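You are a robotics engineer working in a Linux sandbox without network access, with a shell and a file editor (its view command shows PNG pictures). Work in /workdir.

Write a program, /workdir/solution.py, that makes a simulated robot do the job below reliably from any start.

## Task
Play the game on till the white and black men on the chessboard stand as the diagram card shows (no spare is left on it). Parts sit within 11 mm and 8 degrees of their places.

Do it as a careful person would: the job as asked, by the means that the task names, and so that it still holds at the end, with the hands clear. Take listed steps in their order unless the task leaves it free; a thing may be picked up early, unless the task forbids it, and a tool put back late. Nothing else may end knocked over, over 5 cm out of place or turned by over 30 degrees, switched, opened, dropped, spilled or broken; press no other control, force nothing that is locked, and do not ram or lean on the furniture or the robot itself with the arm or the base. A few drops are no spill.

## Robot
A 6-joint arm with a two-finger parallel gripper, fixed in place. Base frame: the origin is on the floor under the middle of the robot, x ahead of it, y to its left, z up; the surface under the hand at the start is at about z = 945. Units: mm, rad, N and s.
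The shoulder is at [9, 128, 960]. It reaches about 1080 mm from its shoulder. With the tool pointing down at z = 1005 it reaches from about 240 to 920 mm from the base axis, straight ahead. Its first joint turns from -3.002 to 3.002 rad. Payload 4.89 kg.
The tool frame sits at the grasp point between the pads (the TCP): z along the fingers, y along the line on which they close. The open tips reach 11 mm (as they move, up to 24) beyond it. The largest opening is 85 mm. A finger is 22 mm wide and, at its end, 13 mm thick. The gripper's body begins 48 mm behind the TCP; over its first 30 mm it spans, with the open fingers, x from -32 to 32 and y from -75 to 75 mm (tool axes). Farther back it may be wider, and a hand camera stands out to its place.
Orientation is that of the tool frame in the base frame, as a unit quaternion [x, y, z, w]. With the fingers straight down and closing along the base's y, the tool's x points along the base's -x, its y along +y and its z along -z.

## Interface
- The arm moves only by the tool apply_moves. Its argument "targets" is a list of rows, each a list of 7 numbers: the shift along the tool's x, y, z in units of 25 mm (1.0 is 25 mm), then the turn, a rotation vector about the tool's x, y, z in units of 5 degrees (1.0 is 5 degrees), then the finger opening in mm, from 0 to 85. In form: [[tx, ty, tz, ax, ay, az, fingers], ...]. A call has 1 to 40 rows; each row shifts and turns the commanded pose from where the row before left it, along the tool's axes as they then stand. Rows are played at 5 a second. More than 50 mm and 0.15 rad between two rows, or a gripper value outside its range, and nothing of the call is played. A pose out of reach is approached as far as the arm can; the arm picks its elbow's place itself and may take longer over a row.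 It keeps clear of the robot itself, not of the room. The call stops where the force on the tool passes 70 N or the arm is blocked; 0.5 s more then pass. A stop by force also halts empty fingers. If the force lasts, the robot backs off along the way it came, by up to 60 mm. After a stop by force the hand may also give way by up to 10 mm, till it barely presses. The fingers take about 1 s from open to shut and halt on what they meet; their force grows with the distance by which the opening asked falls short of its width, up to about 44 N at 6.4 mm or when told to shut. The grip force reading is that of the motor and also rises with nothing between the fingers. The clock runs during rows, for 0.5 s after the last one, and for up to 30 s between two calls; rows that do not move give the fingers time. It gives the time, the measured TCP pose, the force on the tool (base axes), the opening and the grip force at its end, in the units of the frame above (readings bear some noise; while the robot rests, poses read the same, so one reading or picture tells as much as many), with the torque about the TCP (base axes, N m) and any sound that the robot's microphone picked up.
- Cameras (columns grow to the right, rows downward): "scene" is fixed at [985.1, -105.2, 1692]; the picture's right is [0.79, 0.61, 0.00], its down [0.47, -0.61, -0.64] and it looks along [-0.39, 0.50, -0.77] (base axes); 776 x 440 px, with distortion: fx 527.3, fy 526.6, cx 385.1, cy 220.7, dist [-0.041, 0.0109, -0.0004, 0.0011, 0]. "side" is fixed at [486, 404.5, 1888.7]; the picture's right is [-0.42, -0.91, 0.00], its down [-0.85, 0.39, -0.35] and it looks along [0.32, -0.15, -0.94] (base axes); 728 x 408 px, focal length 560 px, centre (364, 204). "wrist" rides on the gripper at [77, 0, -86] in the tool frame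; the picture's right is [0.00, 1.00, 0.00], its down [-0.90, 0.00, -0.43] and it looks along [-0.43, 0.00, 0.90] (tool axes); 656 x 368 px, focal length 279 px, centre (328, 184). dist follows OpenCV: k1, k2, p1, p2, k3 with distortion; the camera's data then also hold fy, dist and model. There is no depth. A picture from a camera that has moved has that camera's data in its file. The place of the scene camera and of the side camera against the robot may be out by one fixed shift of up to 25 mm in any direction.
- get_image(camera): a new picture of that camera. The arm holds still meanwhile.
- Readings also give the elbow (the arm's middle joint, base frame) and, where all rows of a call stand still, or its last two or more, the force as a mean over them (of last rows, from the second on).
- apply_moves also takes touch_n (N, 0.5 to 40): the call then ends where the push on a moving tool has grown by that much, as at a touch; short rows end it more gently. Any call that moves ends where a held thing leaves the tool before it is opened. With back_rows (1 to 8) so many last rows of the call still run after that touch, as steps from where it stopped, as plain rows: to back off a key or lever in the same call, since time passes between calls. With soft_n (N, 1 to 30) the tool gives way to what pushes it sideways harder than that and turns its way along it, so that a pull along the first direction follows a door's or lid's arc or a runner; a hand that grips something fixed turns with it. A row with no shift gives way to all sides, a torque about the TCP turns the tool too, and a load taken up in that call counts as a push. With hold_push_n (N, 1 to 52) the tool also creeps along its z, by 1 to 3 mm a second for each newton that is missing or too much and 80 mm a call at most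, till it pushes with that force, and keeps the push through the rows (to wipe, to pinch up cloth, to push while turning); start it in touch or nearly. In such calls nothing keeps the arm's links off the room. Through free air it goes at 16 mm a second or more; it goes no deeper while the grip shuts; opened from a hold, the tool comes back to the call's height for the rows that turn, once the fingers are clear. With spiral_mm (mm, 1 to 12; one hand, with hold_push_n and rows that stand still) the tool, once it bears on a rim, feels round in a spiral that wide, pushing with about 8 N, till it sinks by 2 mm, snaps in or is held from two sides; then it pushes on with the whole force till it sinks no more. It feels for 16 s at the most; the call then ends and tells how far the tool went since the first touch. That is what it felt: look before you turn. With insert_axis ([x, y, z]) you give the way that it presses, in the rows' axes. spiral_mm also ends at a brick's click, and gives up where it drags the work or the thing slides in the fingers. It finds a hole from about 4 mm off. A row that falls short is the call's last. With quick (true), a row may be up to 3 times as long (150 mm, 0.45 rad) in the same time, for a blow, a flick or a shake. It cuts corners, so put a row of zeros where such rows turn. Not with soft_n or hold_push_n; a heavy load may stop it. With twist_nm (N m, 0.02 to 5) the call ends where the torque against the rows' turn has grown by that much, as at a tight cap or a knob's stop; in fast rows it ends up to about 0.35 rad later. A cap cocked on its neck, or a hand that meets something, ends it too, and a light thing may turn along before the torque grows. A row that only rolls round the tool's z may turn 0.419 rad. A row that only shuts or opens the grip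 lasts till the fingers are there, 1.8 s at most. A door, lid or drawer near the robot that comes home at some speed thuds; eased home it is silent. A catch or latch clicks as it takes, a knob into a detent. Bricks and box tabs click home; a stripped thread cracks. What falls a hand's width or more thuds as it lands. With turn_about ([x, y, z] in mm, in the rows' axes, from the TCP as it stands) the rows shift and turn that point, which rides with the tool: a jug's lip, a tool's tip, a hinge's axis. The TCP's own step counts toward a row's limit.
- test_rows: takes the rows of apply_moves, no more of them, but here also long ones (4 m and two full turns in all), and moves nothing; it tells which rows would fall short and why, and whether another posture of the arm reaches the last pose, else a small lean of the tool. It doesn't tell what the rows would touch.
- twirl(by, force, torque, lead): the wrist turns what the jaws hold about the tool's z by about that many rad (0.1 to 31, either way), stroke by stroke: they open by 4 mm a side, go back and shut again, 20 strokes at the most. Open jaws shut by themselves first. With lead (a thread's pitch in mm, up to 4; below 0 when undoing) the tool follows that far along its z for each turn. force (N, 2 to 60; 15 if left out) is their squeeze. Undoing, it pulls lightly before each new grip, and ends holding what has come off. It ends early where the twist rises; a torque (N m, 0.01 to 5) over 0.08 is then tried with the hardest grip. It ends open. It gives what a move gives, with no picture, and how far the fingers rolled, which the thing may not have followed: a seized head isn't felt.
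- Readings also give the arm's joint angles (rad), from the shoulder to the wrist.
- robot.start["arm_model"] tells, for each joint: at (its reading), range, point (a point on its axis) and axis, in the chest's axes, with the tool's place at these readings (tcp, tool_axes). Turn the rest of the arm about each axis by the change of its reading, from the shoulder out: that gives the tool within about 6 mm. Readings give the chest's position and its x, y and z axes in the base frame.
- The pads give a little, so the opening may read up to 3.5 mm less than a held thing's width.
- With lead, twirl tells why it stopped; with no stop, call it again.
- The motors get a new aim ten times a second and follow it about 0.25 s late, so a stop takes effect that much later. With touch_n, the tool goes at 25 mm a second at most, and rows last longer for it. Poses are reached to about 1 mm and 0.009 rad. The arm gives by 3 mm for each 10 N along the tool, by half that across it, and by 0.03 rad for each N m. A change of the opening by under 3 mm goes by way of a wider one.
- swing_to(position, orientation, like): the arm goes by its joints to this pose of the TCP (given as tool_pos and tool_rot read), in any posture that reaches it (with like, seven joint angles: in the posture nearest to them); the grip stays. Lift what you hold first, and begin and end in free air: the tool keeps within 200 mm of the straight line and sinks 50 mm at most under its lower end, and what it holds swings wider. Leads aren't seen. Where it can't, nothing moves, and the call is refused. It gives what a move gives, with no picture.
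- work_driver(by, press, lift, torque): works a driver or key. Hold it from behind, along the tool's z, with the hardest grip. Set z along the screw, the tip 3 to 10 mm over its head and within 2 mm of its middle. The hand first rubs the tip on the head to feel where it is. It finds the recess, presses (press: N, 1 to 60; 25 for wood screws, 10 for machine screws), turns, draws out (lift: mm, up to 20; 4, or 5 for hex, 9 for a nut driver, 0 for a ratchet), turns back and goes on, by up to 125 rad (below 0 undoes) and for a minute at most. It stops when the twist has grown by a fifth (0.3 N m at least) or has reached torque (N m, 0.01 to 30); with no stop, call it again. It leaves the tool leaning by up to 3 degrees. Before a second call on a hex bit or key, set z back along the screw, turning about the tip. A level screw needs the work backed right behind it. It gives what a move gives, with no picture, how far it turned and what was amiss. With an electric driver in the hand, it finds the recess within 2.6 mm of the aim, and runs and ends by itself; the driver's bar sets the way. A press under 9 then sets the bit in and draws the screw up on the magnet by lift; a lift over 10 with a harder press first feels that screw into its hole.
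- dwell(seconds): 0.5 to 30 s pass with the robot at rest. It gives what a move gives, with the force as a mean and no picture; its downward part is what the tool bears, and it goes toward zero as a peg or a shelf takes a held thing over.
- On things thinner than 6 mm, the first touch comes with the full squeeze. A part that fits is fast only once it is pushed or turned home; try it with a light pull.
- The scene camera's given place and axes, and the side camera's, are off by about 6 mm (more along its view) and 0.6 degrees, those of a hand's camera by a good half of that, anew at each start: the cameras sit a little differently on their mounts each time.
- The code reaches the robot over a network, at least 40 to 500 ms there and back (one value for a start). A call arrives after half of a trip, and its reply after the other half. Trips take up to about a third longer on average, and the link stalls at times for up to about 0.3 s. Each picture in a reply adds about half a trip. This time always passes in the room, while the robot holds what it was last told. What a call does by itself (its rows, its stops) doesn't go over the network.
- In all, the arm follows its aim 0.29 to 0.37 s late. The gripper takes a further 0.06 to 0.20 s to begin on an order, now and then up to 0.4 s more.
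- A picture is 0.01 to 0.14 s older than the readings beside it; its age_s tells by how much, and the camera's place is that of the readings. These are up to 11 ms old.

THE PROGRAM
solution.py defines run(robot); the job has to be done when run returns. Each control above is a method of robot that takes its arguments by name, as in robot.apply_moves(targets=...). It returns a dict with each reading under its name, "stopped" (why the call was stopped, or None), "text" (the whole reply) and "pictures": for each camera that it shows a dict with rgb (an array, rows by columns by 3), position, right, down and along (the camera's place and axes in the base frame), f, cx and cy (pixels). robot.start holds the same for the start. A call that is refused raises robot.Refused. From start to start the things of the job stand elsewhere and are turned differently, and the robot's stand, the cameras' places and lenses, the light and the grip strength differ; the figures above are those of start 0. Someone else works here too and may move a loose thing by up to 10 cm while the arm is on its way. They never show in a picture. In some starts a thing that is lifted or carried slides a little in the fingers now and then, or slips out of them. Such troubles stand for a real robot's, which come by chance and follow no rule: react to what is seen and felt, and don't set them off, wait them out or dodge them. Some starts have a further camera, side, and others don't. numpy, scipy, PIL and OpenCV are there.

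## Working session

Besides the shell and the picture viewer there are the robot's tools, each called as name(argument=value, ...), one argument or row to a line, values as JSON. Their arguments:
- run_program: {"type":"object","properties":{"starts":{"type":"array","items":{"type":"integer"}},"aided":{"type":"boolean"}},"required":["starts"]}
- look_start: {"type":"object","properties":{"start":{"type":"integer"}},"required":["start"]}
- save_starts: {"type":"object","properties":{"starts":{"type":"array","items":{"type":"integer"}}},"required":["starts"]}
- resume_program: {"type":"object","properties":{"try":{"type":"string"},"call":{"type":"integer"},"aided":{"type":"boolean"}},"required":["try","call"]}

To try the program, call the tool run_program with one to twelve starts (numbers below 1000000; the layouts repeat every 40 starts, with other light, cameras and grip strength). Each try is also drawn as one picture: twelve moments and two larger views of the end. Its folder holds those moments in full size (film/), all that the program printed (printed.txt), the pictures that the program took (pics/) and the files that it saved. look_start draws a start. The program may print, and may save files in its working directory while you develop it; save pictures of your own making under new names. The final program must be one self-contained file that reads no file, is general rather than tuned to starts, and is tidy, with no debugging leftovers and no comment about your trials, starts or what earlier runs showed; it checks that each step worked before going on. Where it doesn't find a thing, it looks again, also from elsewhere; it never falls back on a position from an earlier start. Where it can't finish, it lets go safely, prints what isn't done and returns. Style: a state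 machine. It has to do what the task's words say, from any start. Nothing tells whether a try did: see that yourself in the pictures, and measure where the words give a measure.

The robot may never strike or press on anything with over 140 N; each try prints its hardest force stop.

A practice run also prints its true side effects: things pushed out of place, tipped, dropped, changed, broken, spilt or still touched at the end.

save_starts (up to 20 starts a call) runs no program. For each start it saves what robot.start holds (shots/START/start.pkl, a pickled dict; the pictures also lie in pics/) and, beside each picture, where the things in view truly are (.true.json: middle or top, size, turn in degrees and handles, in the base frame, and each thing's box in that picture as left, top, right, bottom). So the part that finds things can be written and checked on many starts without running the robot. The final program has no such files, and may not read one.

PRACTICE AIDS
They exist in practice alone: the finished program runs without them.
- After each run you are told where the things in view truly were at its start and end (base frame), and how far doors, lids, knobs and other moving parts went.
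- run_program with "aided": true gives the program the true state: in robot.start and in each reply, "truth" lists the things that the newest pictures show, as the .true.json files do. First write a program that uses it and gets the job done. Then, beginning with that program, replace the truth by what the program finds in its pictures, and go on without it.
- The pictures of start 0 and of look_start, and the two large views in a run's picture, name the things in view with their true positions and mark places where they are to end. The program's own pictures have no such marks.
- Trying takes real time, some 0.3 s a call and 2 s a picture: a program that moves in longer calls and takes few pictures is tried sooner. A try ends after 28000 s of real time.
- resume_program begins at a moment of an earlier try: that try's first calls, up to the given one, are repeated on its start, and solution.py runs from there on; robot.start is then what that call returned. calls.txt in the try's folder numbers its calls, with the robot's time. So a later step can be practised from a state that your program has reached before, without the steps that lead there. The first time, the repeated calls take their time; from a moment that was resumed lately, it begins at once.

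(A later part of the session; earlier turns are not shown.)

```bash
cd /workdir && cat parts/p70_plan.py
```

```text
# ---------------------------------------------------------------- planning a transfer

# Height at which a standing man is held, and his width there (mm).
GRIP = {"pawn": (53, 15), "rook": (62, 18), "knight": (57, 16.5), "bishop": (67, 16), "queen": (83, 21),
        "king": (72, 18)}
LYING_KNIGHT_GRIP = (35, 29)
LEAST_ROOM, AMPLE_ROOM = 0.5, 7.0   # between the hand and the other men, mm
SLIDE = 28.0                        # how far a man may sink in the fingers and still be set down, mm


def raised(pose, height):
    return frame(pose[:3, :3], pose[:3, 3] + height * UP)


class Grasp:
    """A hold on a man, `depth` mm back from the fingertips. Its pose is the tool's, in the board's frame."""

    def __init__(self, man, axes, point, depth, width, cost):
        self.along = tip_reach(width) - depth
        self.pose, self.width, self.cost = frame(axes, point - self.along * axes[:, 2]), width, cost
        self.held = np.linalg.inv(self.pose) @ man.pose
        self.taking, self.leaving = width + 9, width + 6


@dataclass
class Transfer:
    """The tool's poses, in the board's frame, for taking one man to a goal."""
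    man: Man
    goal: np.ndarray
    grasp: Grasp
    way_in: list
    way_across: list
    landing: list
    way_out: list
    cost: float


class Planner:
    """Finds how to take a man elsewhere with the hand and the man clear of all the others."""

    def __init__(self, chain, board, man, men, clutter, failed):
        self.chain, self.board, self.man, self.clutter, self.failed = chain, board, man, clutter, failed
        self.others = [other for other in men if other is not man]
        self.outward = bearing(board.pose[:3, 3]) - bearing(board.pose[:3, 0])
        self.obstacles = self.tree = None

    # ---- what to do with the man

    def to_square(self):
        """Onto his square, facing as he does unless there is no room so."""
        goals = [(frame(turn("z", spin) @ self.man.pose[:3, :3], middle_of(self.man.square)),
                  7 + abs(spin) / 40 if spin else 0) for spin in (0, -20, 20, -45, 45, -70, 70, -90, 90)]
        return self.plan(goals, self.standing_grasps())

    def set_aside(self):
        """Standing, to a free place: off the board if he is a spare."""
        table, board = self.free_places()
        places = board + table if self.man.square else table
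        goals = [(frame(self.man.pose[:3, :3], place), rank / 2) for rank, place in enumerate(places)]
        return self.plan(goals, self.standing_grasps())

    def lay_aside(self):
        """Lying as he does, to a free place on the table, with his head away from the board."""
        head = bearing(self.man.pose[:3, 2])
        height = self.man.foot[2] - self.man.skin()[:, 2].min()
        goals = [(frame(turn("z", bearing(place) - head + spin) @ self.man.pose[:3, :3], place + height * UP),
                  rank / 2 + abs(spin) / 20)
                 for rank, place in enumerate(self.free_places()[0]) for spin in (0, -20, 20)]
        return self.plan(goals, self.lying_grasps_from_above())

    def stand_up(self):
        """From lying onto his foot at a free place, held at a slant from beyond his head."""
        table, board = self.free_places()
        goals = [(frame(turn("z", heading), place), np.linalg.norm(place - self.man.foot) / 50)
                 for place in table + board for heading in range(0, 360, 15)]
        walls = [self.clutter + height * UP for height in range(0, 100, 12)]
        return self.plan(goals, self.lying_grasps((50, 45), (0,)), walls)

    def in_the_way(self):
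        """The fewest men who would have to go to make room for a grasp and on his square."""
        grasps = self.standing_grasps()[::5] if self.man.upright else self.lying_grasps_from_above()
        near = [other for other in self.others if np.linalg.norm(other.foot - self.man.foot) < 160]
        blockers = [[other for other in near if hand_clearance(carry(np.linalg.inv(grasp.pose), other.skin()),
                                                               grasp.width, grasp.taking) < 1.5] for grasp in grasps]
        squatters = [other for other in self.others if self.man.upright and self.man.square
                     and np.linalg.norm(other.foot - middle_of(self.man.square)) < 33]
        return min(blockers, key=len) + squatters

    def free_places(self):
        """A few places on the table, and a few on the board, that are well clear of everything."""
        places = ground_places(240, 12)
        taken = [other.skin() for other in self.others]
        taken += [middle_of(other.square) for other in self.others if other.square]
        from_men, from_clutter = (cKDTree(points[:, :2]).query(places[:, :2])[0]
                                  for points in (np.vstack(taken), self.clutter))
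        outside, room = beyond_rim(places), np.minimum(from_men, from_clutter - 45)
        chosen = [], []
        for few, usable in zip(chosen, ((outside > 30) & (outside < 55), outside < -RIM - 15)):
            for k in np.argsort(-room):
                if usable[k] and room[k] > 38 and all(np.linalg.norm(places[k] - other) > 30 for other in few):
                    few.append(places[k])
        return [few[:5] for few in chosen]

    # ---- grasps

    def standing_grasps(self):
        """Holds from above: across a knight's flat sides, and from any side on the round men."""
        man, (height, width) = self.man, GRIP[self.man.kind]
        headings, offsets = self.outward + np.arange(-130, 131, 5), (0,)
        if man.kind == "knight":
            headings, offsets = bearing(man.pose[:3, 0]) + np.array([0, 180]), (0, -2, 2, -4)
        choices = itertools.product(headings, (0, -6, 6, -12, 12, -18, 18), offsets, (17, 13, 9))
        return [Grasp(man, hand_axes(heading, pitch), carry(man.pose, [offset, 0, height]), depth, width,
                      abs((heading - self.outward + 180) % 360 - 180) / 100
                      + abs(pitch) / 8 + abs(offset) / 8 + (17 - depth) / 4)
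                for heading, pitch, offset, depth in choices]

    def lying_grasps(self, slants, sides):
        """Holds across a lying man, the fingertips just off the ground, the hand slanting toward his head."""
        height, width = LYING_KNIGHT_GRIP if self.man.kind == "knight" else GRIP[self.man.kind]
        point, grasps = carry(self.man.pose, [0, 0, height]), []
        below = point[2] - ground_level(point) - 1.5
        for slant, side in itertools.product(slants, sides):
            axes = hand_axes(bearing(self.man.pose[:3, 2]), slant) @ turn("z", side)
            rise, fall = abs(axes[2, 0]), -axes[2, 2]
            inset = min(11, below / (2 * rise + 1e-6))
            on_middle = point + (11 - inset) * np.sign(axes[2, 0]) * axes[:, 0]
            grasps.append(Grasp(self.man, axes, on_middle, (below - inset * rise) / fall, width, abs(slant) / 20))
        return grasps

    def lying_grasps_from_above(self):
        return self.lying_grasps((0, -8, 8, -16, 16), (0, 180))

    # ---- room and reach

    def reachable(self, pose, along, most=30):
        """The pose, leant about a point this far along the tool as little as reach demands, or None."""
        pose = self.board.pose @ pose
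        leant = self.chain.within_reach(pose, carry(pose, [0, 0, along]), most)
        return None if leant is None else np.linalg.inv(self.board.pose) @ leant

    def all_reachable(self, poses, along):
        track = []
        for pose in poses:
            track.append(self.reachable(pose, along))
            if track[-1] is None:
                return []
        return track

    def hand_room(self, pose, narrow, wide):
        points = (self.obstacles - pose[:3, 3]) @ pose[:3, :3]
        near = (points[:, 2] < 35) & (np.hypot(points[:, 0], points[:, 1]) < 65 - 0.8 * points[:, 2])
        return min(hand_clearance(points[near], narrow, wide), AMPLE_ROOM)

    def man_room(self, pose):
        return self.tree.query(carry(pose, SKIN[self.man.kind]), distance_upper_bound=12)[0].min()

    def way_down(self, pose, width, opening):
        """Poses from above the men down to this one, along the tool's z, and the room on that way."""
        back = max(SAFE_HEIGHT - lowest_point(pose), 1) / -pose[2, 2]
        steps = [pose @ nudge([0, 0, -far, 0, 0, 0]) for far in np.linspace(back, 0, 2 + int(back / 20))]
        track = self.all_reachable(steps, tip_reach(opening))
        return track, min((self.hand_room(pose, width, opening) for pose in track), default=0)

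    def way_over(self, pick, place, grasp):
        """The lowest way between two poses that is clear even if the man sinks in the fingers; or None.

        It comes in two parts: up, across and down, and then the landing, which is felt for.
        """
        margin = min(4.0, *(self.man_room(pose @ grasp.held) - 0.5 for pose in (pick, place)))

        def underside(pose):
            return min(carry(pose @ grasp.held, MESH[self.man.kind])[..., 2].min(), lowest_point(pose))

        def clear(pose):
            sags = np.linspace(0, min(20, underside(pose) - 7), 3)
            return (underside(pose) > 10 and self.hand_room(pose, grasp.width, grasp.width) > 3
                    and all(self.man_room(raised(pose @ grasp.held, -sag)) > margin for sag in sags))

        for height in range(14, 150, 6):
            start, end = (raised(pose, height - underside(pose)) for pose in (pick, place))
            if not all(map(clear, between(start, end, 7, 0.1))):
                continue
            across = self.all_reachable([start] + between(start, end, 12, 0.1), grasp.along)
            if all(map(clear, across)):
                up, down = (self.all_reachable([low] + between(low, high, 15, 1)[:-1], grasp.along)
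                            for low, high in ((pick, start), (place, end)))
                return (up + across + down[:1:-1], down[1::-1]) if up and across and down else None
        return None

    # ---- the search

    def work_out(self, goal, grasp, cost):
        """The transfer to this goal with this grasp, or None."""
        pick = self.reachable(grasp.pose, grasp.along, 14 if self.man.upright else 0)
        place = self.reachable(goal @ np.linalg.inv(grasp.held), grasp.held[2, 3], 6 if self.man.upright else 0)
        if pick is None or place is None:
            return None
        way_in, room_in = self.way_down(pick, grasp.width, grasp.taking)
        way_out, room_out = self.way_down(place, grasp.width, grasp.leaving)
        ways = min(room_in, room_out) > LEAST_ROOM and self.way_over(pick, place, grasp)
        if not ways:
            return None
        lift = max(pose[2, 3] for pose in ways[0]) - max(pick[2, 3], place[2, 3])
        lean = angle_between(pick, grasp.pose) + angle_between(place @ grasp.held, goal)
        return Transfer(self.man, goal, grasp, way_in, *ways, way_out[::-1],
                        cost - min(room_in, room_out) + lift / 15 + 20 * lean)

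    def promising(self, goals, grasps):
        """Goal, grasp and cost of each pairing that leaves the hand room at both ends, the best first."""
        queue, numbers = [], itertools.count()
        for grasp in grasps:
            room = self.hand_room(grasp.pose, grasp.width, grasp.taking)
            penalty = grasp.cost + 3 * sum(is_near(grasp.pose, pose, 12, 0.3) for pose in self.failed)
            queue += [(cost + penalty - room, next(numbers), room, False, goal, grasp)
                      for goal, cost in goals if room > LEAST_ROOM]
        heapq.heapify(queue)
        while queue:
            rating, number, room, checked, goal, grasp = heapq.heappop(queue)
            if checked:
                yield goal, grasp, rating + room
                continue
            left = min(room, self.hand_room(goal @ np.linalg.inv(grasp.held), grasp.width, grasp.leaving))
            if left > LEAST_ROOM:
                heapq.heappush(queue, (rating + room - left, number, left, True, goal, grasp))

    def plan(self, goals, grasps, walls=()):
        """The best transfer to one of the goals (pose, cost) with one of the grasps, or None."""
        self.obstacles = np.vstack([BOARD_EDGE, *walls] + [other.skin() for other in self.others])
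        self.tree, found = cKDTree(self.obstacles), []
        goals = [(goal, cost) for goal, cost in goals if self.man_room(goal) > 2]
        for goal, grasp, cost in itertools.islice(self.promising(goals, grasps), 400):
            if not any(angle_between(grasp.pose, other.grasp.pose) < 0.6 for other in found):
                found += filter(None, [self.work_out(goal, grasp, cost)])
            if found and cost - AMPLE_ROOM > min(other.cost for other in found) or len(found) == 3:
                break
        return min(found, key=lambda transfer: transfer.cost, default=None)
```

```bash
cd /workdir && cat parts/p80_job.py
```

```text
# ---------------------------------------------------------------- the job

# Looks at the board: shift of the aim away from the robot, heading against that way, pitch, distance.
BOARD_LOOKS = [(20, -75, 10, 340), (90, -135, 20, 300), (-80, -20, 20, 300), (20, 70, 10, 340),
               (90, 135, 20, 300), (-10, 0, 10, 380)]
# Looks at the card: the aim, in squares right of and above the diagram's middle, and the distance.
CARD_LOOKS = [(1.5, 1, 310), (1.5, 3.5, 270), (1.5, -0.5, 250), (4, 2.5, 230), (4, -1, 220), (-1, 3, 240),
              (-1, -1, 220), (5, 3, 190), (5, 0, 190)]
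MOST_TRIES = 8          # transfers of one man toward one square
MOST_SETBACKS = 25
MOST_LOOKS_AGAIN = 3    # surveys in a row that show no way on


class Job:
    """The state machine. Each state is a method that returns the next state, or None at the end."""

    def __init__(self, robot):
        self.arm = Arm(robot)
        views = {name: View(picture) for name, picture in robot.start["pictures"].items()}
        self.eye = np.linalg.inv(self.arm.pose) @ views["wrist"].given
        self.fixed_cameras = [name for name in views if name != "wrist"]
        self.views = list(views.values())
        self.board = self.palette = self.clutter = self.moves = self.transfer = None
        self.men, self.lost, self.parked, self.failed_grasps = [], [], [], []
        self.tries = Counter()
        self.setbacks = self.looks_again = 0
        self.holding = self.surveyed = False

    # ---- looking and moving

    @property
    def floor(self):
        return self.board.pose[2, 3] + SAFE_HEIGHT

    def look(self, target, heading, pitch, distance):
        """A picture of the hand's camera aimed at the target, in a list; empty if that is out of reach."""
        axes = hand_axes(heading, pitch)
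        pose = frame(axes, target - axes @ carry(self.eye, [0, 0, distance]))
        pose = self.arm.chain.within_reach(pose, target)
        if pose is None or (self.board and lowest_point(pose) < self.floor):
            return []
        self.arm.opening = 85.0
        self.arm.travel(pose, self.floor if self.board else lowest_point(self.arm.aim))
        return [self.arm.view()]

    def fixed_views(self):
        return [self.arm.view(name) for name in self.fixed_cameras]

    def find_card(self):
        """The pose of the diagram, from the pictures so far or from a look round; or None."""
        views = self.views
        for swing in (0, 0, 45, -45, 90, -90, 130, -130, None):
            grids = [grid for view in views for grid in standing_grids(view)]
            if grids:
                return max(grids, key=lambda grid: len(grid.nodes)).pose(CARD_SQUARE)
            if swing is not None:
                heading = bearing(self.board.pose[:3, 3]) + swing
                target = self.board.pose[:3, 3] + turn("z", heading) @ [250, 0, 200]
                views = self.look(target, heading, -40, 400) + self.fixed_views()
        return None

    def glance(self, man, reach):
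        """One picture from where the hand is, to refit a man. Raises a setback if things are not as thought."""
        survey = Survey([Sight(self.arm.view(), self.board).weigh(self.palette, self.men)], self.men)
        survey.fit(man, reach)
        nearby = [other for other in self.men if np.linalg.norm(other.foot - man.foot) < 150]
        doubted = [man] if survey.support(man)[0] < 0.35 else survey.doubted(nearby)
        if doubted:
            raise Setback(f"{doubted[0]} is not where he was thought to be")
        if not self.lost and any(survey.strays(colour) for colour in COLOURS):
            raise Setback("something stands on the board where nothing was")

    def follow(self, poses, step, **options):
        """Through poses given in the board's frame. True if the tool came to the last."""
        track = [self.arm.aim]
        for pose in poses:
            track += between(track[-1], self.board.pose @ pose, step, 0.06)
        return self.arm.play(track[1:], **options)

    def check_hold(self):
        if abs(self.arm.gap - self.transfer.grasp.width) > 5:
            raise Setback(f"{self.transfer.man} is not in the fingers as he should be")

    def lower(self, poses):
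        """Through these poses and a little on, till the held man touches. Gives how far above the last."""
        self.follow(poses[:-1] + [raised(poses[-1], -4)], 2.3, touch_n=3)
        return (self.arm.pose - self.board.pose @ poses[-1])[2, 3]

    def planner(self, man):
        return Planner(self.arm.chain, self.board, man, self.men, self.clutter, self.failed_grasps)

    def next_transfer(self, astray):
        """A transfer for one of these men, or else for a man who is in their way; or None."""
        for man in astray:
            planner = self.planner(man)
            if man.upright:
                transfer = planner.to_square() if man.square else planner.set_aside()
            else:
                transfer = planner.stand_up() or planner.lay_aside()
            if transfer:
                return transfer
        for blocker in (other for man in astray for other in self.planner(man).in_the_way()):
            transfer = blocker.upright and blocker not in self.parked and self.planner(blocker).set_aside()
            if transfer:
                self.parked.append(blocker)
                return transfer
        return None

    # ---- states

    def find_board(self):
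        """Get the board's rough place from the pictures so far, or else from a look round."""
        height = self.board.pose[2, 3] if self.board else self.arm.aim[2, 3] - 250
        for swing in (0, 0, -35, 35, -70, 70, -105, 105, None):
            grids = [grid for view in self.views for grid in lying_grids(view)]
            if grids:
                self.board = self.board or Board()
                self.board.move_to(grids)
                return self.measure_board
            if swing is not None:
                self.views = self.look(turn("z", swing) @ [700, 0, height], swing, 0, 450) + self.fixed_views()
        print("The chessboard was not found.")
        return self.finish

    def measure_board(self):
        """Take pictures of the board from all sides, other ones after each failure, and measure its place."""
        swing, farther = ((0, 0), (25, 30), (-25, 60))[(self.setbacks + self.looks_again) % 3]
        middle, self.views = self.board.pose[:3, 3], []
        for man in [man for man in self.men if not man.upright][:2]:
            head = carry(self.board.pose @ man.pose, [0, 0, HEIGHT[man.kind]])
            for heading in (-50, 50):
                self.views += self.look(head, bearing(head) + heading + swing, 15, 300 + farther)
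        for outward, heading, pitch, distance in BOARD_LOOKS:
            self.views += self.look(middle + outward * unit(middle * [1, 1, 0]),
                                    bearing(middle) + np.clip(heading + swing, -135, 135), pitch, distance + farther)
        grids = [grid for view in self.views for grid in lying_grids(view)[:1]]
        if len(grids) >= 3:
            self.board.move_to(grids)
            if self.board.calibrate(grids) < 0.5:
                return self.read_card if self.moves is None else self.survey
        self.note_setback("the board is not seen clearly")
        return self.find_board if self.setbacks < MOST_SETBACKS else self.finish

    def read_card(self):
        """Take pictures of the card till its diagram and its list of moves agree."""
        card, grids = self.find_card(), []
        for right, above, distance in CARD_LOOKS if card is not None else []:
            target = carry(card, np.array([right, above, 0]) * CARD_SQUARE)
            pitch = np.degrees(np.arcsin(card[2, 2]) - np.arccos(-self.eye[0, 2]))
            for view in self.look(target, bearing(-card[:3, 2]), pitch, distance):
                view.pose = view.given @ self.board.seat
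                grids += standing_grids(view)[:1]
            if grids:
                card = grids[0].pose(CARD_SQUARE)
            game = len(grids) > 1 and read_game(flatten_card(grids, self.board.seat))
            if game:
                position, self.moves = game
                self.men = [Man(*man, square) for square, man in position.items()]
                print("Moves on the card:", ", ".join(map(move_name, self.moves)))
                return self.tell_sides
        print("The diagram card could not be read.")
        return self.look_again

    def tell_sides(self):
        """Count the squares from white's side, and learn the colours of men and board in this light."""
        def contrast(board_pose):
            self.board.pose = board_pose
            bodies = np.array([man.foot + 20 * UP for man in self.men])
            signs = np.array([1 if man.colour == "white" else -1 for man in self.men])
            spots = [self.board.adopt(view).project(bodies) for view in self.views]
            return sum((sample(view.rgb[..., 1], pixels) * view.holds(pixels)) @ signs
                       for view, pixels in zip(self.views, spots))

        self.board.pose = max([self.board.pose, self.board.pose @ HALF_TURN], key=contrast)
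        self.palette = learn_palette([Sight(view, self.board) for view in self.views], self.men)
        self.looks_again = 0
        return self.survey

    def survey(self):
        """Find every man, and any spare, in the pictures of the whole board."""
        everyone = self.men + self.lost
        sights = [Sight(view, self.board).weigh(self.palette, everyone) for view in self.views]
        survey = Survey(sights, self.men)
        missing = [man for man in self.men if not survey.settle(man, 7)]
        for man in missing:
            survey.withdraw(man)
        self.lost = [man for man in missing + self.lost if not survey.search(man, 290) and man.square]
        self.men = [man for man in everyone if man in survey.drawn]
        for colour in () if self.lost else COLOURS:
            while spare := survey.find_spare(colour):
                self.men.append(spare)
                survey.enter(spare)
        self.clutter, self.surveyed = find_clutter(sights, self.men), True
        moved = Survey(sights[-1:], self.men).doubted(self.men)
        if moved:
            raise Setback(f"{moved[0]} is not seen alike in all pictures")
        return self.look_again if self.lost and self.looks_again < MOST_LOOKS_AGAIN else self.choose

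    def look_again(self):
        self.looks_again += 1
        return self.measure_board if self.looks_again <= MOST_LOOKS_AGAIN else self.finish

    def choose(self):
        """Put right whoever is off his square; when none is, play the next move."""
        astray = [man for man in self.men if not man.in_place()]
        self.parked = [man for man in self.parked if man in astray]
        urgent = [man for man in astray if man not in self.parked] or self.parked[-1:]
        if urgent:
            self.transfer = self.next_transfer([man for man in urgent if self.tries[man, man.square] < MOST_TRIES])
            return self.approach if self.transfer else self.look_again
        if self.moves:
            start, end = self.moves.pop(0)
            next(man for man in self.men + self.lost if man.square == start).square = end
            return self.choose
        return self.finish if self.surveyed else self.measure_board

    def approach(self):
        """Hover over the man, and make sure that he and the others still stand as planned for."""
        man, planned = self.transfer.man, self.transfer.man.pose
        self.arm.opening = self.transfer.grasp.taking
        self.arm.travel(self.board.pose @ self.transfer.way_in[0], self.floor)
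        self.glance(man, 5)
        if not is_near(man.pose, planned, 2.5, 0.1):
            raise Setback(f"{man} has shifted")
        man.pose = planned
        return self.grip

    def grip(self):
        man = self.transfer.man
        self.tries[man, man.square] += 1
        self.surveyed, self.looks_again = False, 0
        if not self.follow(self.transfer.way_in[1:], 10, touch_n=5):
            self.failed_grasps.append(self.transfer.grasp.pose)
            raise Setback(f"the hand met something on the way down to {man}")
        self.arm.set_fingers(0)
        self.holding = True
        self.check_hold()
        return self.carry_over

    def carry_over(self):
        arrived = self.follow(self.transfer.way_across[1:], 15)
        self.check_hold()
        if not arrived:
            self.failed_grasps.append(self.transfer.grasp.pose)
            raise Setback(f"carrying {self.transfer.man} was cut short")
        return self.set_down

    def set_down(self):
        height = self.lower(self.transfer.landing)
        self.check_hold()
        if height > SLIDE:
            raise Setback(f"{self.transfer.man} met something above the ground")
        self.arm.set_fingers(self.transfer.grasp.leaving)
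        self.holding, self.transfer.man.pose = False, self.transfer.goal
        if not self.follow([raised(pose, max(height, 0)) for pose in self.transfer.way_out[1:]], 15):
            raise Setback("the hand was held up on its way out")
        return self.check_move

    def check_move(self):
        """See that the man stands where he was put. One who was put down lying needs a full survey."""
        if not self.transfer.man.upright:
            return self.measure_board
        self.glance(self.transfer.man, 8)
        return self.choose

    def recover(self):
        """Take back a man who is still held, get the hand clear, and look at everything again."""
        holding, self.holding = self.holding, False
        if holding and self.arm.gap > 4:
            way = self.transfer.way_across
            passed = np.argmin([np.linalg.norm((self.board.pose @ pose - self.arm.aim)[:3, 3]) for pose in way])
            if passed:
                self.follow(way[passed:1:-1], 15)
                self.lower(way[1::-1])
            self.arm.set_fingers(min(self.arm.gap + 8, 85))
        if self.board:
            self.arm.back_off(self.floor)
        if self.setbacks >= MOST_SETBACKS:
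            return self.finish
        return self.measure_board if self.board else self.find_board

    def finish(self):
        undone = [f"{man} was not found" for man in self.lost]
        undone += [f"{man} is not in his place" for man in self.men if not man.in_place()]
        undone += [f"{move_name(move)} was not played" for move in self.moves or []]
        if self.moves is None:
            undone.append("no move was played")
        elif not self.surveyed:
            undone.append("the last position was not checked")
        print("Not done: " + "; ".join(undone) + "." if undone else "The men stand as the card shows.")
        return None

    def note_setback(self, what):
        print(f"Setback: {what}.")
        self.setbacks += 1


def run(robot):
    job = Job(robot)
    state = job.find_board
    while state:
        try:
            state = state()
        except (Setback, robot.Refused) as setback:
            job.note_setback(setback)
            state = job.recover if job.setbacks <= MOST_SETBACKS + 2 else job.finish
```

```bash
cd /workdir && cat parts/p40_board.py parts/p50_card.py; cat mk.py xlog.py xdrop.py
```

```text
# ---------------------------------------------------------------- the board

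def level(pose):
    return frame(turn("z", bearing(pose[:3, 0])), pose[:3, 3])


def lying_grids(view):
    return [grid for grid in find_grids(view) if grid.pose(SQUARE)[2, 2] > 0.95]


class Board:
    """The board's frame (x along the ranks, y along the files) and the true seat of the hand's camera."""

    def __init__(self):
        self.pose, self.seat = np.eye(4), np.eye(4)

    def camera(self, view):
        return np.linalg.inv(self.pose) @ view.given @ self.seat

    def adopt(self, view):
        """Refer a picture of the hand's camera to the board's frame."""
        view.pose = self.camera(view)
        return view

    def move_to(self, grids):
        """Take the place on which most of these sightings agree."""
        poses = [level(grid.pose(SQUARE)) for grid in grids]
        poses = [pose @ HALF_TURN if pose[:3, 0] @ self.pose[:3, 0] < 0 else pose for pose in poses]
        self.pose = max(poses, key=lambda a: sum(
            len(grid.nodes) for b, grid in zip(poses, grids) if is_near(a, b, 18, 0.1)))

    def calibrate(self, grids):
        """Fit the board's place and the camera's seat to the crossings. Gives the miss in pixels."""
        nodes = [np.round(self.adopt(grid.view).on_level(grid.pixels, 0) / SQUARE) * SQUARE for grid in grids]
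        rough = self.pose

        def misses(x):
            self.pose, self.seat = rough @ nudge([*x[:3], 0, 0, x[3]]), nudge(x[4:])
            seen = [(grid.view.project(points, self.camera(grid.view)) - grid.pixels).ravel()
                    for grid, points in zip(grids, nodes)]
            return np.concatenate(seen + [x[4:7] / 30, x[7:] * 10])

        best = least_squares(misses, np.zeros(10), loss="soft_l1", f_scale=0.3, x_scale="jac").x
        return np.median(np.abs(misses(best)))


# ---------------------------------------------------------------- the card

CELL = 48               # pixels to a square in the flattened picture of the card
SQUARES = list(itertools.product(range(8), repeat=2))
# The left edges of the diagram's signs in twelve rows from the top. All but the knight are symmetrical.
SIGNS = {
    "pawn": (20, 21, 19, 17, 16, 17, 17, 14, 11, 10, 9, 9),
    "rook": (11, 13, 13, 14, 14, 15, 15, 14, 14, 15, 13, 13),
    "knight": (16, 14, 13, 12, 11, 10, 10, 10, 16, 15, 14, 14),
    "bishop": (21, 20, 20, 18, 18, 18, 18, 18, 17, 16, 15, 14),
    "queen": (23, 13, 8, 10, 14, 12, 12, 13, 13, 13, 13, 16),
    "king": (22, 23, 15, 9, 8, 7, 8, 9, 13, 13, 14, 14),
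}
KNIGHTS_BACK = (26, 26, 28, 31, 33, 35, 35, 37, 37, 38, 38, 38)
FULL_SET = ["king", "queen"] + 2 * ["rook", "bishop", "knight"] + 8 * ["pawn"]


def square_name(square):
    return "abcdefgh"[square[0]] + str(square[1] + 1)


def move_name(move):
    return "-".join(map(square_name, move))


def standing_grids(view):
    """The diagrams in a picture, each counted from its lower left corner."""
    grids = [grid for grid in find_grids(view) if grid.pose(CARD_SQUARE)[2, 2] < 0.85]
    return [grid if grid.pose(CARD_SQUARE)[2, 1] > 0 else grid.turned().turned() for grid in grids]


def flatten_card(grids, seat):
    """The diagram and the list beside it, seen square on and merged. Cream is 1; unseen is nan."""
    across, down = np.meshgrid(np.arange(int(11.2 * CELL)) + 0.5, np.arange(8 * CELL) + 0.5)
    total, weights = 0.0, 0.0
    for grid in grids:
        spots = warp(grid.mapping, np.dstack([across / CELL, 8 - down / CELL]))
        hidden = sample(finger_mask(grid.view, seat).astype(np.float32), spots) > 0
        sharpness = np.linalg.norm(np.gradient(spots, axis=1), axis=-1) ** 4
        weight = (sharpness * (grid.view.holds(spots, 1) & ~hidden))[..., None]
        cream = np.exp(grid.light[0] - grid.light * [0, 1, 1])[[1, 0, 2]] - 12
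        total, weights = total + weight * sample(grid.view.rgb, spots) / cream, weights + weight
    return (total / np.where(weights > 0, weights, np.nan)).astype(np.float32)


def sign_print(cover):
    """The inner part of a square's picture as a unit vector."""
    inner = cv2.GaussianBlur(cover.astype(np.float32), (0, 0), 1.0)[4:-4, 5:-5]
    return unit((inner - inner.mean()).ravel())


def printed_sign(kind):
    rows, cols = np.mgrid[:CELL, :CELL] + 0.5
    edges = SIGNS[kind], KNIGHTS_BACK if kind == "knight" else np.subtract(CELL, SIGNS[kind])
    left, right = (np.interp(rows, np.arange(7.5, 42, 3), edge) for edge in edges)
    body = (left < cols) & (cols < right) & (rows > 5) & (rows < 41)
    return sign_print(cv2.GaussianBlur(body.astype(np.float32), (0, 0), 1.5))


def read_diagram(card):
    """The men shown, as {square: (colour, kind)}, and the yellow squares, on which moves end."""
    paper = np.percentile(card[:, 8 * CELL + 6:], 70, axis=(0, 1))
    prints, position, yellow = {colour: {} for colour in COLOURS}, {}, set()
    for file, rank in SQUARES:
        cell = card[(7 - rank) * CELL:(8 - rank) * CELL, file * CELL:(file + 1) * CELL]
        ground = np.median(cell[6:14, [6, 7, 8, -9, -8, -7]], axis=(0, 1))
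        if ground[2] < 0.6 * ground[0]:
            yellow.add((file, rank))
        cover = 1 - cell @ np.linalg.pinv([ground, paper])[:, 0]
        if cover[16:38, 18:30].mean() > 0.25:
            prints["black" if cell[16:38, 18:30, 1].mean() < 0.63 else "white"][file, rank] = sign_print(cover)
    signs = np.array([printed_sign(kind) for kind in FULL_SET])
    for colour, seen in prints.items():
        likeness = np.reshape(list(seen.values()), (-1, signs.shape[1])) @ signs.T
        for k, sign in zip(*linear_sum_assignment(likeness, maximize=True)):
            position[list(seen)[k]] = (colour, FULL_SET[sign])
    return position, yellow


def runs(flags):
    """Start and end of each run of true values."""
    return np.nonzero(np.diff(np.concatenate([[0], flags, [0]]).astype(int)))[0].reshape(-1, 2)


def glyph_print(ink):
    """A letter's ink, cut to its bounds and scaled, as a unit vector."""
    ink = cv2.resize(ink, None, fx=4, fy=4)
    x, y, width, height = cv2.boundingRect((ink > 0.5 * ink.max()).astype(np.uint8))
    glyph = cv2.resize(ink[y:y + height, x:x + width], (14, 20), interpolation=cv2.INTER_AREA)
    glyph = cv2.GaussianBlur(glyph, (0, 0), 0.8)
    return unit((glyph - glyph.mean()).ravel() + 1e-6)


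def printed_glyph(letter):
    sheet = Image.new("L", (120, 160))
    pen = ImageDraw.Draw(sheet)
    pen.text((60, 110), letter, 255, ImageFont.load_default(100), "ms", stroke_width=2)
    if letter == "1":
        pen.rectangle((38, 101, 88, 112), 255)
    return glyph_print(np.asarray(sheet, np.float32))


def read_word(word, glyphs):
    """How like the name of each square a word is."""
    third = word.shape[1] // 3
    cut = third + np.argmin(word.max(axis=0)[third:-third])
    return np.add.outer(glyphs[:8] @ glyph_print(word[:, :cut]), glyphs[8:] @ glyph_print(word[:, cut:])).ravel() / 2


def read_lines(card):
    """For each move in the list: its side, and how like each square's name its two words are."""
    paper = card[:, 8 * CELL + 6:, 1]
    ink = np.clip(1 - paper / np.percentile(paper, 70), 0, 1)
    bullets, text, lines = ink[:, 11:18], ink[:, 28:], []
    glyphs = np.array([printed_glyph(letter) for letter in "abcdefgh12345678"])
    for top, bottom in runs((text > 0.3).any(axis=1)):
        line = text[top:bottom]
        marks = runs((line > 0.3).any(axis=0))
        if len(marks) < 3 or bottom - top < 0.3 * CELL:
            continue
        first, second = np.sort(np.argsort(marks[1:, 0] - marks[:-1, 1])[-2:])
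        words = line[:, marks[0, 0]:marks[first, 1]], line[:, marks[second + 1, 0]:marks[-1, 1]]
        if second == first + 1 and all(0.7 < word.shape[1] / (bottom - top) < 1.8 for word in words):
            middle = (top + bottom) // 2
            side = "black" if bullets[middle - 3:middle + 4].mean() > 0.4 else "white"
            lines.append((side, *(read_word(word, glyphs) for word in words)))
    return lines


def may_move(colour, kind, start, end):
    across, ahead = abs(end[0] - start[0]), (end[1] - start[1]) * (1 if colour == "white" else -1)
    straight, slanting = across == 0 or ahead == 0, across == abs(ahead)
    return {"pawn": (across, ahead) in ((0, 1), (0, 2), (1, 1)), "knight": across * abs(ahead) == 2,
            "bishop": slanting, "rook": straight, "queen": straight or slanting,
            "king": max(across, abs(ahead)) == 1 or (across, ahead) == (2, 0)}[kind]


def read_game(card):
    """The position before the listed moves, and those moves; None unless list and diagram agree."""
    if np.isnan(card).any():
        return None
    (position, yellow), moves = read_diagram(card), []
    for side, starts, ends in reversed(read_lines(card)):
        choices = [(starts[i] + ends[j], start, end)
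                   for j, end in enumerate(SQUARES) if position.get(end, [None])[0] == side
                   for i, start in enumerate(SQUARES)
                   if start not in position and may_move(*position[end], start, end)]
        if not choices or max(choices)[0] < starts.max() + ends.max() - 0.2:
            return None
        _, start, end = max(choices)
        position[start] = position.pop(end)
        moves.insert(0, (start, end))
    return (position, moves) if moves and yellow <= {end for _, end in moves} else None


import glob,sys
s=''.join(open(f).read() for f in sorted(glob.glob('/workdir/parts/p*.py')))
for f in sys.argv[1:]: s+='\n\n'+open(f).read()
open('/workdir/solution.py','w').write(s.rstrip()+'\n')
import sys, pickle, time, traceback
np.set_printoptions(precision=1,suppress=True,linewidth=200)
_print=print
def note(*a): open('out.txt','a').write(' '.join(str(x) for x in a)+'\n')
def print(*a):
    note('PRINT',*a)
    if not str(a[0]).startswith(('Moves on','The men stand')): _print(*a)
LOG=[]; JOB=[]
class Spy:
    def __init__(s,robot): s.r=robot; s.start=robot.start; s.Refused=robot.Refused; s.last={}; s.n=0; s.truth(robot.start,True)
    def truth(s,o,quiet=False):
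        for x in o.get('truth',[]):
            key=(x['name'],tuple(x['centre']),x.get('tilt'))
            if key not in s.last:
                s.last[key]=1
                if not quiet and JOB and JOB[0].board: note('      TRUTH',x['name'],x['centre'],carry(np.linalg.inv(JOB[0].board.pose),x['centre']),'yaw',x['yaw'],'tilt',x['tilt'],x['foot_top_z'])
    def apply_moves(s,**k):
        o=s.r.apply_moves(**k); s.n+=1
        b=JOB[0].board
        p=carry(np.linalg.inv(b.pose),o['tool_pos']) if b else o['tool_pos']
        note(f'   [{s.n}] t={o["time"]} rows',len(k['targets']),'at',p,'gap',o['finger_gap'],o['finger_force'],'F',o['force'],(o['stopped'] or '')[:40],o.get('sound') or o.get('sounds') or '')
        if any(w in o['text'] for w in ('thud','click','heard','sound')): note('   TEXT',o['text'][:600])
        s.truth(o); return o
    def get_image(s,**k):
        o=s.r.get_image(**k); s.n+=1; note(f'   [{s.n}] picture',k['camera']); s.truth(o); return o
def _wrap(name):
    f=getattr(Job,name)
    def g(self,*a):
        t=time.process_time(); note(name,f'{self.transfer.man} from {self.transfer.man.foot} up {self.transfer.man.pose[2,2]:.1f} to {self.transfer.goal[:3,3]} up {self.transfer.goal[2,2]:.1f}' if self.transfer and name=='approach' else '')
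        if name=='set_down' and globals().get('HELD_PIC',False):
            v=self.arm.view(); LOG.append(('held',dict(v.__dict__,rgb=v.rgb.astype(np.uint8)),self.board.pose,self.board.seat,[(m.colour,m.kind,m.square,m.pose) for m in self.men],self.men.index(self.transfer.man),self.transfer.grasp.held))
        try: return f(self,*a)
        except Exception:
            isinstance(sys.exc_info()[1],Setback) or note(traceback.format_exc()[-900:]); raise
        finally:
            if name=='check_move': m=self.transfer.man; note('  placed',m,m.foot-(middle_of(m.square) if m.square else 0))
            if name=='survey': note('  off',[f'{m} {m.foot}'+('' if m.upright else f' lying {bearing(m.pose[:3,2]):.0f}') for m in self.men if not m.square or not m.upright or np.linalg.norm(m.foot-middle_of(m.square))>3.5],'lost',[str(m) for m in self.lost])
            if time.process_time()-t>4: note('  cpu',round(time.process_time()-t,1))
    setattr(Job,name,g)
for _n in 'find_board measure_board read_card tell_sides survey choose approach grip carry_over set_down check_move recover look_again finish'.split(): _wrap(_n)
_init=Job.__init__
def _i(self,robot): JOB.append(self); _init(self,robot)
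Job.__init__=_i
_view=Arm.view
def _v(self,camera='wrist'):
    v=_view(self,camera); j=JOB[0]
    if j.palette is not None and camera=='wrist': LOG.append((f'p{self.robot.n}',dict(v.__dict__,rgb=v.rgb.astype(np.uint8)),j.board.pose,j.board.seat,[(m.colour,m.kind,m.square,m.pose) for m in j.men],None,None))
    return v
Arm.view=_v
_run=run
def run(robot):
    JOB.clear(); LOG.clear()
    try: _run(Spy(robot))
    finally: pickle.dump((LOG,JOB[0].palette),open('log.pkl','wb'))
import zlib
DROP={}
_co=Job.carry_over
def _drop(self):
    if not DROP:
        rng=np.random.default_rng(zlib.crc32(self.arm.robot.start['pictures']['scene']['rgb'].tobytes())+SALT)
        DROP.update(k=int(rng.choice(WHICH)),f=rng.uniform(0.2,0.8),n=0)
    DROP['n']+=1
    if DROP['n']-1!=DROP['k']: return _co(self)
    way=self.transfer.way_across; j=max(1,int(DROP['f']*len(way)))
    note('DELIBERATE DROP of',self.transfer.man,'at',way[j][:3,3])
    self.follow(way[1:j+1],15); self.arm.opening=self.arm.gap+5; self.follow([way[j]]+way[j+1:j+3],15); self.arm.set_fingers(0)
    self.check_hold()
    return self.set_down
Job.carry_over=_drop
_run2=run
def run(robot):
    DROP.clear(); _run2(robot)
SALT=0
WHICH=[0,1,1,3,6]
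```

```bash
cd /workdir && cat dev.py t11.py t13.py t14.py ov.py brief.sh; ls runs | tail -40
```

```text
import glob,pickle,json,time
for _f in sorted(glob.glob('/workdir/parts/p*.py')): exec(compile(open(_f).read(),_f,'exec'))
np.set_printoptions(precision=2,suppress=True,linewidth=200)
def start(i): return pickle.load(open(f'/workdir/shots/{i}/start.pkl','rb'))
def truth(i): return json.load(open(f'/workdir/shots/{i}/pics/000_scene.true.json'))['things']
def loadpic(f):
    p=json.load(open(f[:-4]+'.json')); p['rgb']=cv2.imread(f)[...,::-1].copy(); return p
def save(f,rgb): cv2.imwrite(f,np.clip(rgb,0,255).astype(np.uint8)[...,::-1])
def mkview(d):
    v=View.__new__(View); v.__dict__.update(d); v.rgb=v.rgb.astype(np.float32); return v
def survey(s,run='008'):
    log,bp,seat=pickle.load(open(f'/workdir/runs/{run}_start{s}/log.pkl','rb'))
    b=Board(); b.pose=bp; b.seat=seat
    if b.pose[0,0]<0: b.pose=b.pose@HALF_TURN
    return b,{n:b.adopt(mkview(d)) for n,d in log}
_rows=['rnbqkbnr','pp..pppp','...p....','..p.....','...PP...','.....N..','PPP..PPP','RNBQKB.R']
_K=dict(p='pawn',r='rook',n='knight',b='bishop',q='queen',k='king')
def start_men(): return [Man('white' if c.isupper() else 'black',_K[c.lower()],(i,7-j)) for j,r in enumerate(_rows) for i,c in enumerate(r) if c!='.']
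def show(sight,men=None):
    im=sight.view.rgb.copy()
    for m in men or []:
        k=np.zeros(im.shape[:2],np.uint8); k[silhouette(sight.view,m.kind,m.pose)]=1
        im[(k>0)&(cv2.erode(k,np.ones((3,3)))==0)]=(255,0,255) if m.colour=='white' else (0,255,255)
    ev=np.dstack([np.clip(sight.evidence['white'],0,1),np.clip(sight.evidence['black'],0,1),np.clip(-np.maximum(sight.evidence['white'],sight.evidence['black']),0,1)*.5])*255
    return np.hstack([im,ev])
def entries(run):
    log,pal=pickle.load(open(f'/workdir/runs/{run}/log.pkl','rb')); out=[]
    for name,d,bp,seat,ms,k,held in log:
        b=Board(); b.pose=bp; b.seat=seat; men=[]
        for c,kd,sq,p in ms:
            m=Man(c,kd,sq); m.pose=p; men.append(m)
        out.append((name,mkview(d),b,men,k,held))
    return out,pal
from dev import *
import sys
def layout(i):
    st=start(i); th=truth(i)
    rk=sorted([t['centre'] for t in th if t['name']=='chess rook'])
    b=Board(); R=turn('z',-44)
    if len(rk)==2: c=np.mean(rk,axis=0)+R@[0,3.5*SQUARE,0]
    else: return None
    c[2]=963.5; b.pose=frame(R,c)
    men=start_men()
    for m in men:
        if m.kind=='knight': m.pose[:3,:3]=turn('z',{'b8':-46,'f3':58,'b1':153,'g8':-31}[square_name(m.square)])
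    return Kinematics(st),b,men
def sq(n): return ('abcdefgh'.index(n[0]),int(n[1])-1)
MOVES=[(sq(a),sq(b)) for a,b in (m.split('-') for m in 'g8-f6 b1-c3 e7-e6 f1-e2 f8-e7 e1-g1 h1-f1 a7-a6'.split())]
if __name__=='__main__':
  for i in map(int,sys.argv[1:]):
    L=layout(i)
    if L is None: print(i,'none'); continue
    chain,b,men=L; out=[]
    for s,e in MOVES:
        m=next(m for m in men if m.square==s); m.square=e
        t=time.time(); P=Planner(chain,b,m,men,None,[]); goal=frame(m.pose[:3,:3],middle_of(e))
        T=P.to_square()
        if T:
            g=T.grasp; room=min([P.hand_room(p,g.width,g.taking) for p in T.way_in]+[P.hand_room(p,g.width,g.leaving) for p in T.way_out])
            lift=max(p[2,3] for p in T.way_across)-T.way_across[0][2,3]
            out.append(f'{square_name(s)} r{room:.1f} l{lift:.0f} t{np.degrees(np.arccos(-T.way_in[-1][2,2])):.0f}/{np.degrees(angle_between(T.way_in[-1],g.pose)):.0f} s{np.degrees(angle_between(T.goal,goal)):.0f} d{tip_reach(g.width)-g.along:.0f} {time.time()-t:.0f}s')
        else: out.append(f'{square_name(s)} NONE {time.time()-t:.0f}s')
        m.pose=goal
    print(i,round(np.linalg.norm(b.pose[:2,3])),' | '.join(out),flush=True)
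from t11 import *
es,pal=entries('013_start10'); es=es[-6:]; b0=es[-1][2]; men0=es[-1][3]
clutter=find_clutter([Sight(e[1],b0) for e in es],men0)
clutter=clutter[~((clutter[:,0]<-250)&(clutter[:,1]>-180)&(clutter[:,1]<170))]
pickle.dump(clutter,open('v/clutter.pkl','wb'))
rng=np.random.default_rng(int(sys.argv[2]))
chain,b,men=layout(int(sys.argv[1]))
def desc(T):
    g=T.grasp
    return f'goal {T.goal[:3,3].round()} up {T.goal[2,2]:.2f} cost {T.cost:.1f} n {len(T.way_across)} top {max(p[2,3] for p in T.way_across):.0f} tilt {np.degrees(np.arccos(-T.way_in[-1][2,2])):.0f}->{np.degrees(np.arccos(-T.landing[-1][2,2])):.0f} low {lowest_point(T.way_in[-1]):.1f} turn {np.degrees(angle_between(T.way_in[-1],T.landing[-1])):.0f}'
for name in 'g8 b1 e7 f1 e1 h1 d1'.split():
    m=next(m for m in men if m.square==sq(name)); home=m.pose
    tree=cKDTree(np.vstack([o.skin() for o in men if o is not m]))
    while True:
        att=resting_poses(m.kind); m.pose=frame(np.eye(3),[*rng.uniform(-150,150,2),0])@att[rng.integers(1,len(att))]
        if tree.query(m.skin())[0].min()>1 and beyond_rim(m.skin()).max()<0: break
    print(m,m.foot.round(),round(bearing(m.pose[:3,2])))
    for step in range(4):
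        t=time.time(); P=Planner(chain,b,m,men,clutter,[])
        T=P.to_square() if m.upright else (P.stand_up() or P.lay_aside())
        if not T: print('   none',[str(x) for x in P.in_the_way()],round(time.time()-t)); break
        print('   ',desc(T),round(time.time()-t),'s',flush=True); m.pose=T.goal
        if m.in_place(): break
    m.pose=home
from t11 import *
clutter=pickle.load(open('v/clutter.pkl','rb'))
chain,b,men=layout(int(sys.argv[1]))
m=next(m for m in men if m.square==sq('e7'))
m.pose=frame(np.eye(3),[-216,0,-18])@resting_poses('pawn')[10]; print(m.pose)
P=Planner(chain,b,m,men,clutter,[])
print(np.array(P.free_places()))
print(P.stand_up())
for g in P.lying_grasps((50,45),(0,)):
    print(g.pose,P.hand_room(g.pose,g.width,g.taking),lowest_point(g.pose),P.reachable(g.pose,g.along,0) is not None)
    pts=(P.obstacles-g.pose[:3,3])@g.pose[:3,:3]; d=np.array([hand_clearance(p[None],g.width,g.taking) for p in pts]); print(P.obstacles[d<1][:10],pts[d<1][:10])
im=np.zeros((700,700,3),np.uint8)
for p in clutter: cv2.circle(im,(int(350+p[0]),int(350-p[1])),3,(255,255,255),-1)
for p in P.free_places(): cv2.circle(im,(int(350+p[0]),int(350-p[1])),5,(0,255,0),-1)
for o in men: cv2.circle(im,(int(350+o.foot[0]),int(350-o.foot[1])),15,(255,0,0),1)
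save('v/c.png',im)
from dev import *
import sys
def surveys(run):
    es,pal=entries(run); groups=[];cur=[]
    for i,e in enumerate(es):
        if e[1].gap>80: cur.append(i)
        elif cur: groups.append(cur); cur=[]
    if cur: groups.append(cur)
    return es,pal,groups
def overlay(v,b,men,pal):
    s=Sight(v,b).weigh(pal,men); return show(s,men)[:,:656]
if __name__=='__main__':
    ims=[]
    for a in sys.argv[1:]:
        run,i=a.split(':'); es,pal=entries(run); i=int(i)
        n,v,b,men,_,_=es[i]; j=min(i%len(es)+1,len(es)-1); ims.append(overlay(v,b,[m for m in es[j][3] if not m.in_place()],pal))
    if len(ims)%2: ims.append(ims[0]*0)
    save('v/ov.png',np.vstack([np.hstack(ims[k:k+2]) for k in range(0,len(ims),2)]))
#!/bin/bash
# brief.sh run [lines]
sed -n '/DELIBERATE/,$p' runs/$1/out.txt | grep -E "^(DELIB|approach|PRINT|  off|  cpu|  placed|Traceback|look_again)|TRUTH|TEXT|Error" | grep -v "^  cpu [4-9]\.\|^  cpu 1[0-9]\." | cut -c1-${3:-260} | head -${2:-30}
008_start27
009_start0
009_start10
009_start19
009_start43
009_start57
009_start61
009_start67
009_start69
010_start0
010_start19
011_start10
011_start15
011_start17
011_start3
011_start4
011_start5
011_start6
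011_start7
011_start8
011_start9
012_start10
013_start1
013_start10
013_start11
013_start12
013_start13
013_start14
013_start16
013_start18
013_start2
013_start20
013_start21
013_start6
014_start0
014_start1
014_start2
014_start3
014_start4
014_start5
```

```bash
cd /workdir && python mk.py xlog.py
```

```text
(no output)
```

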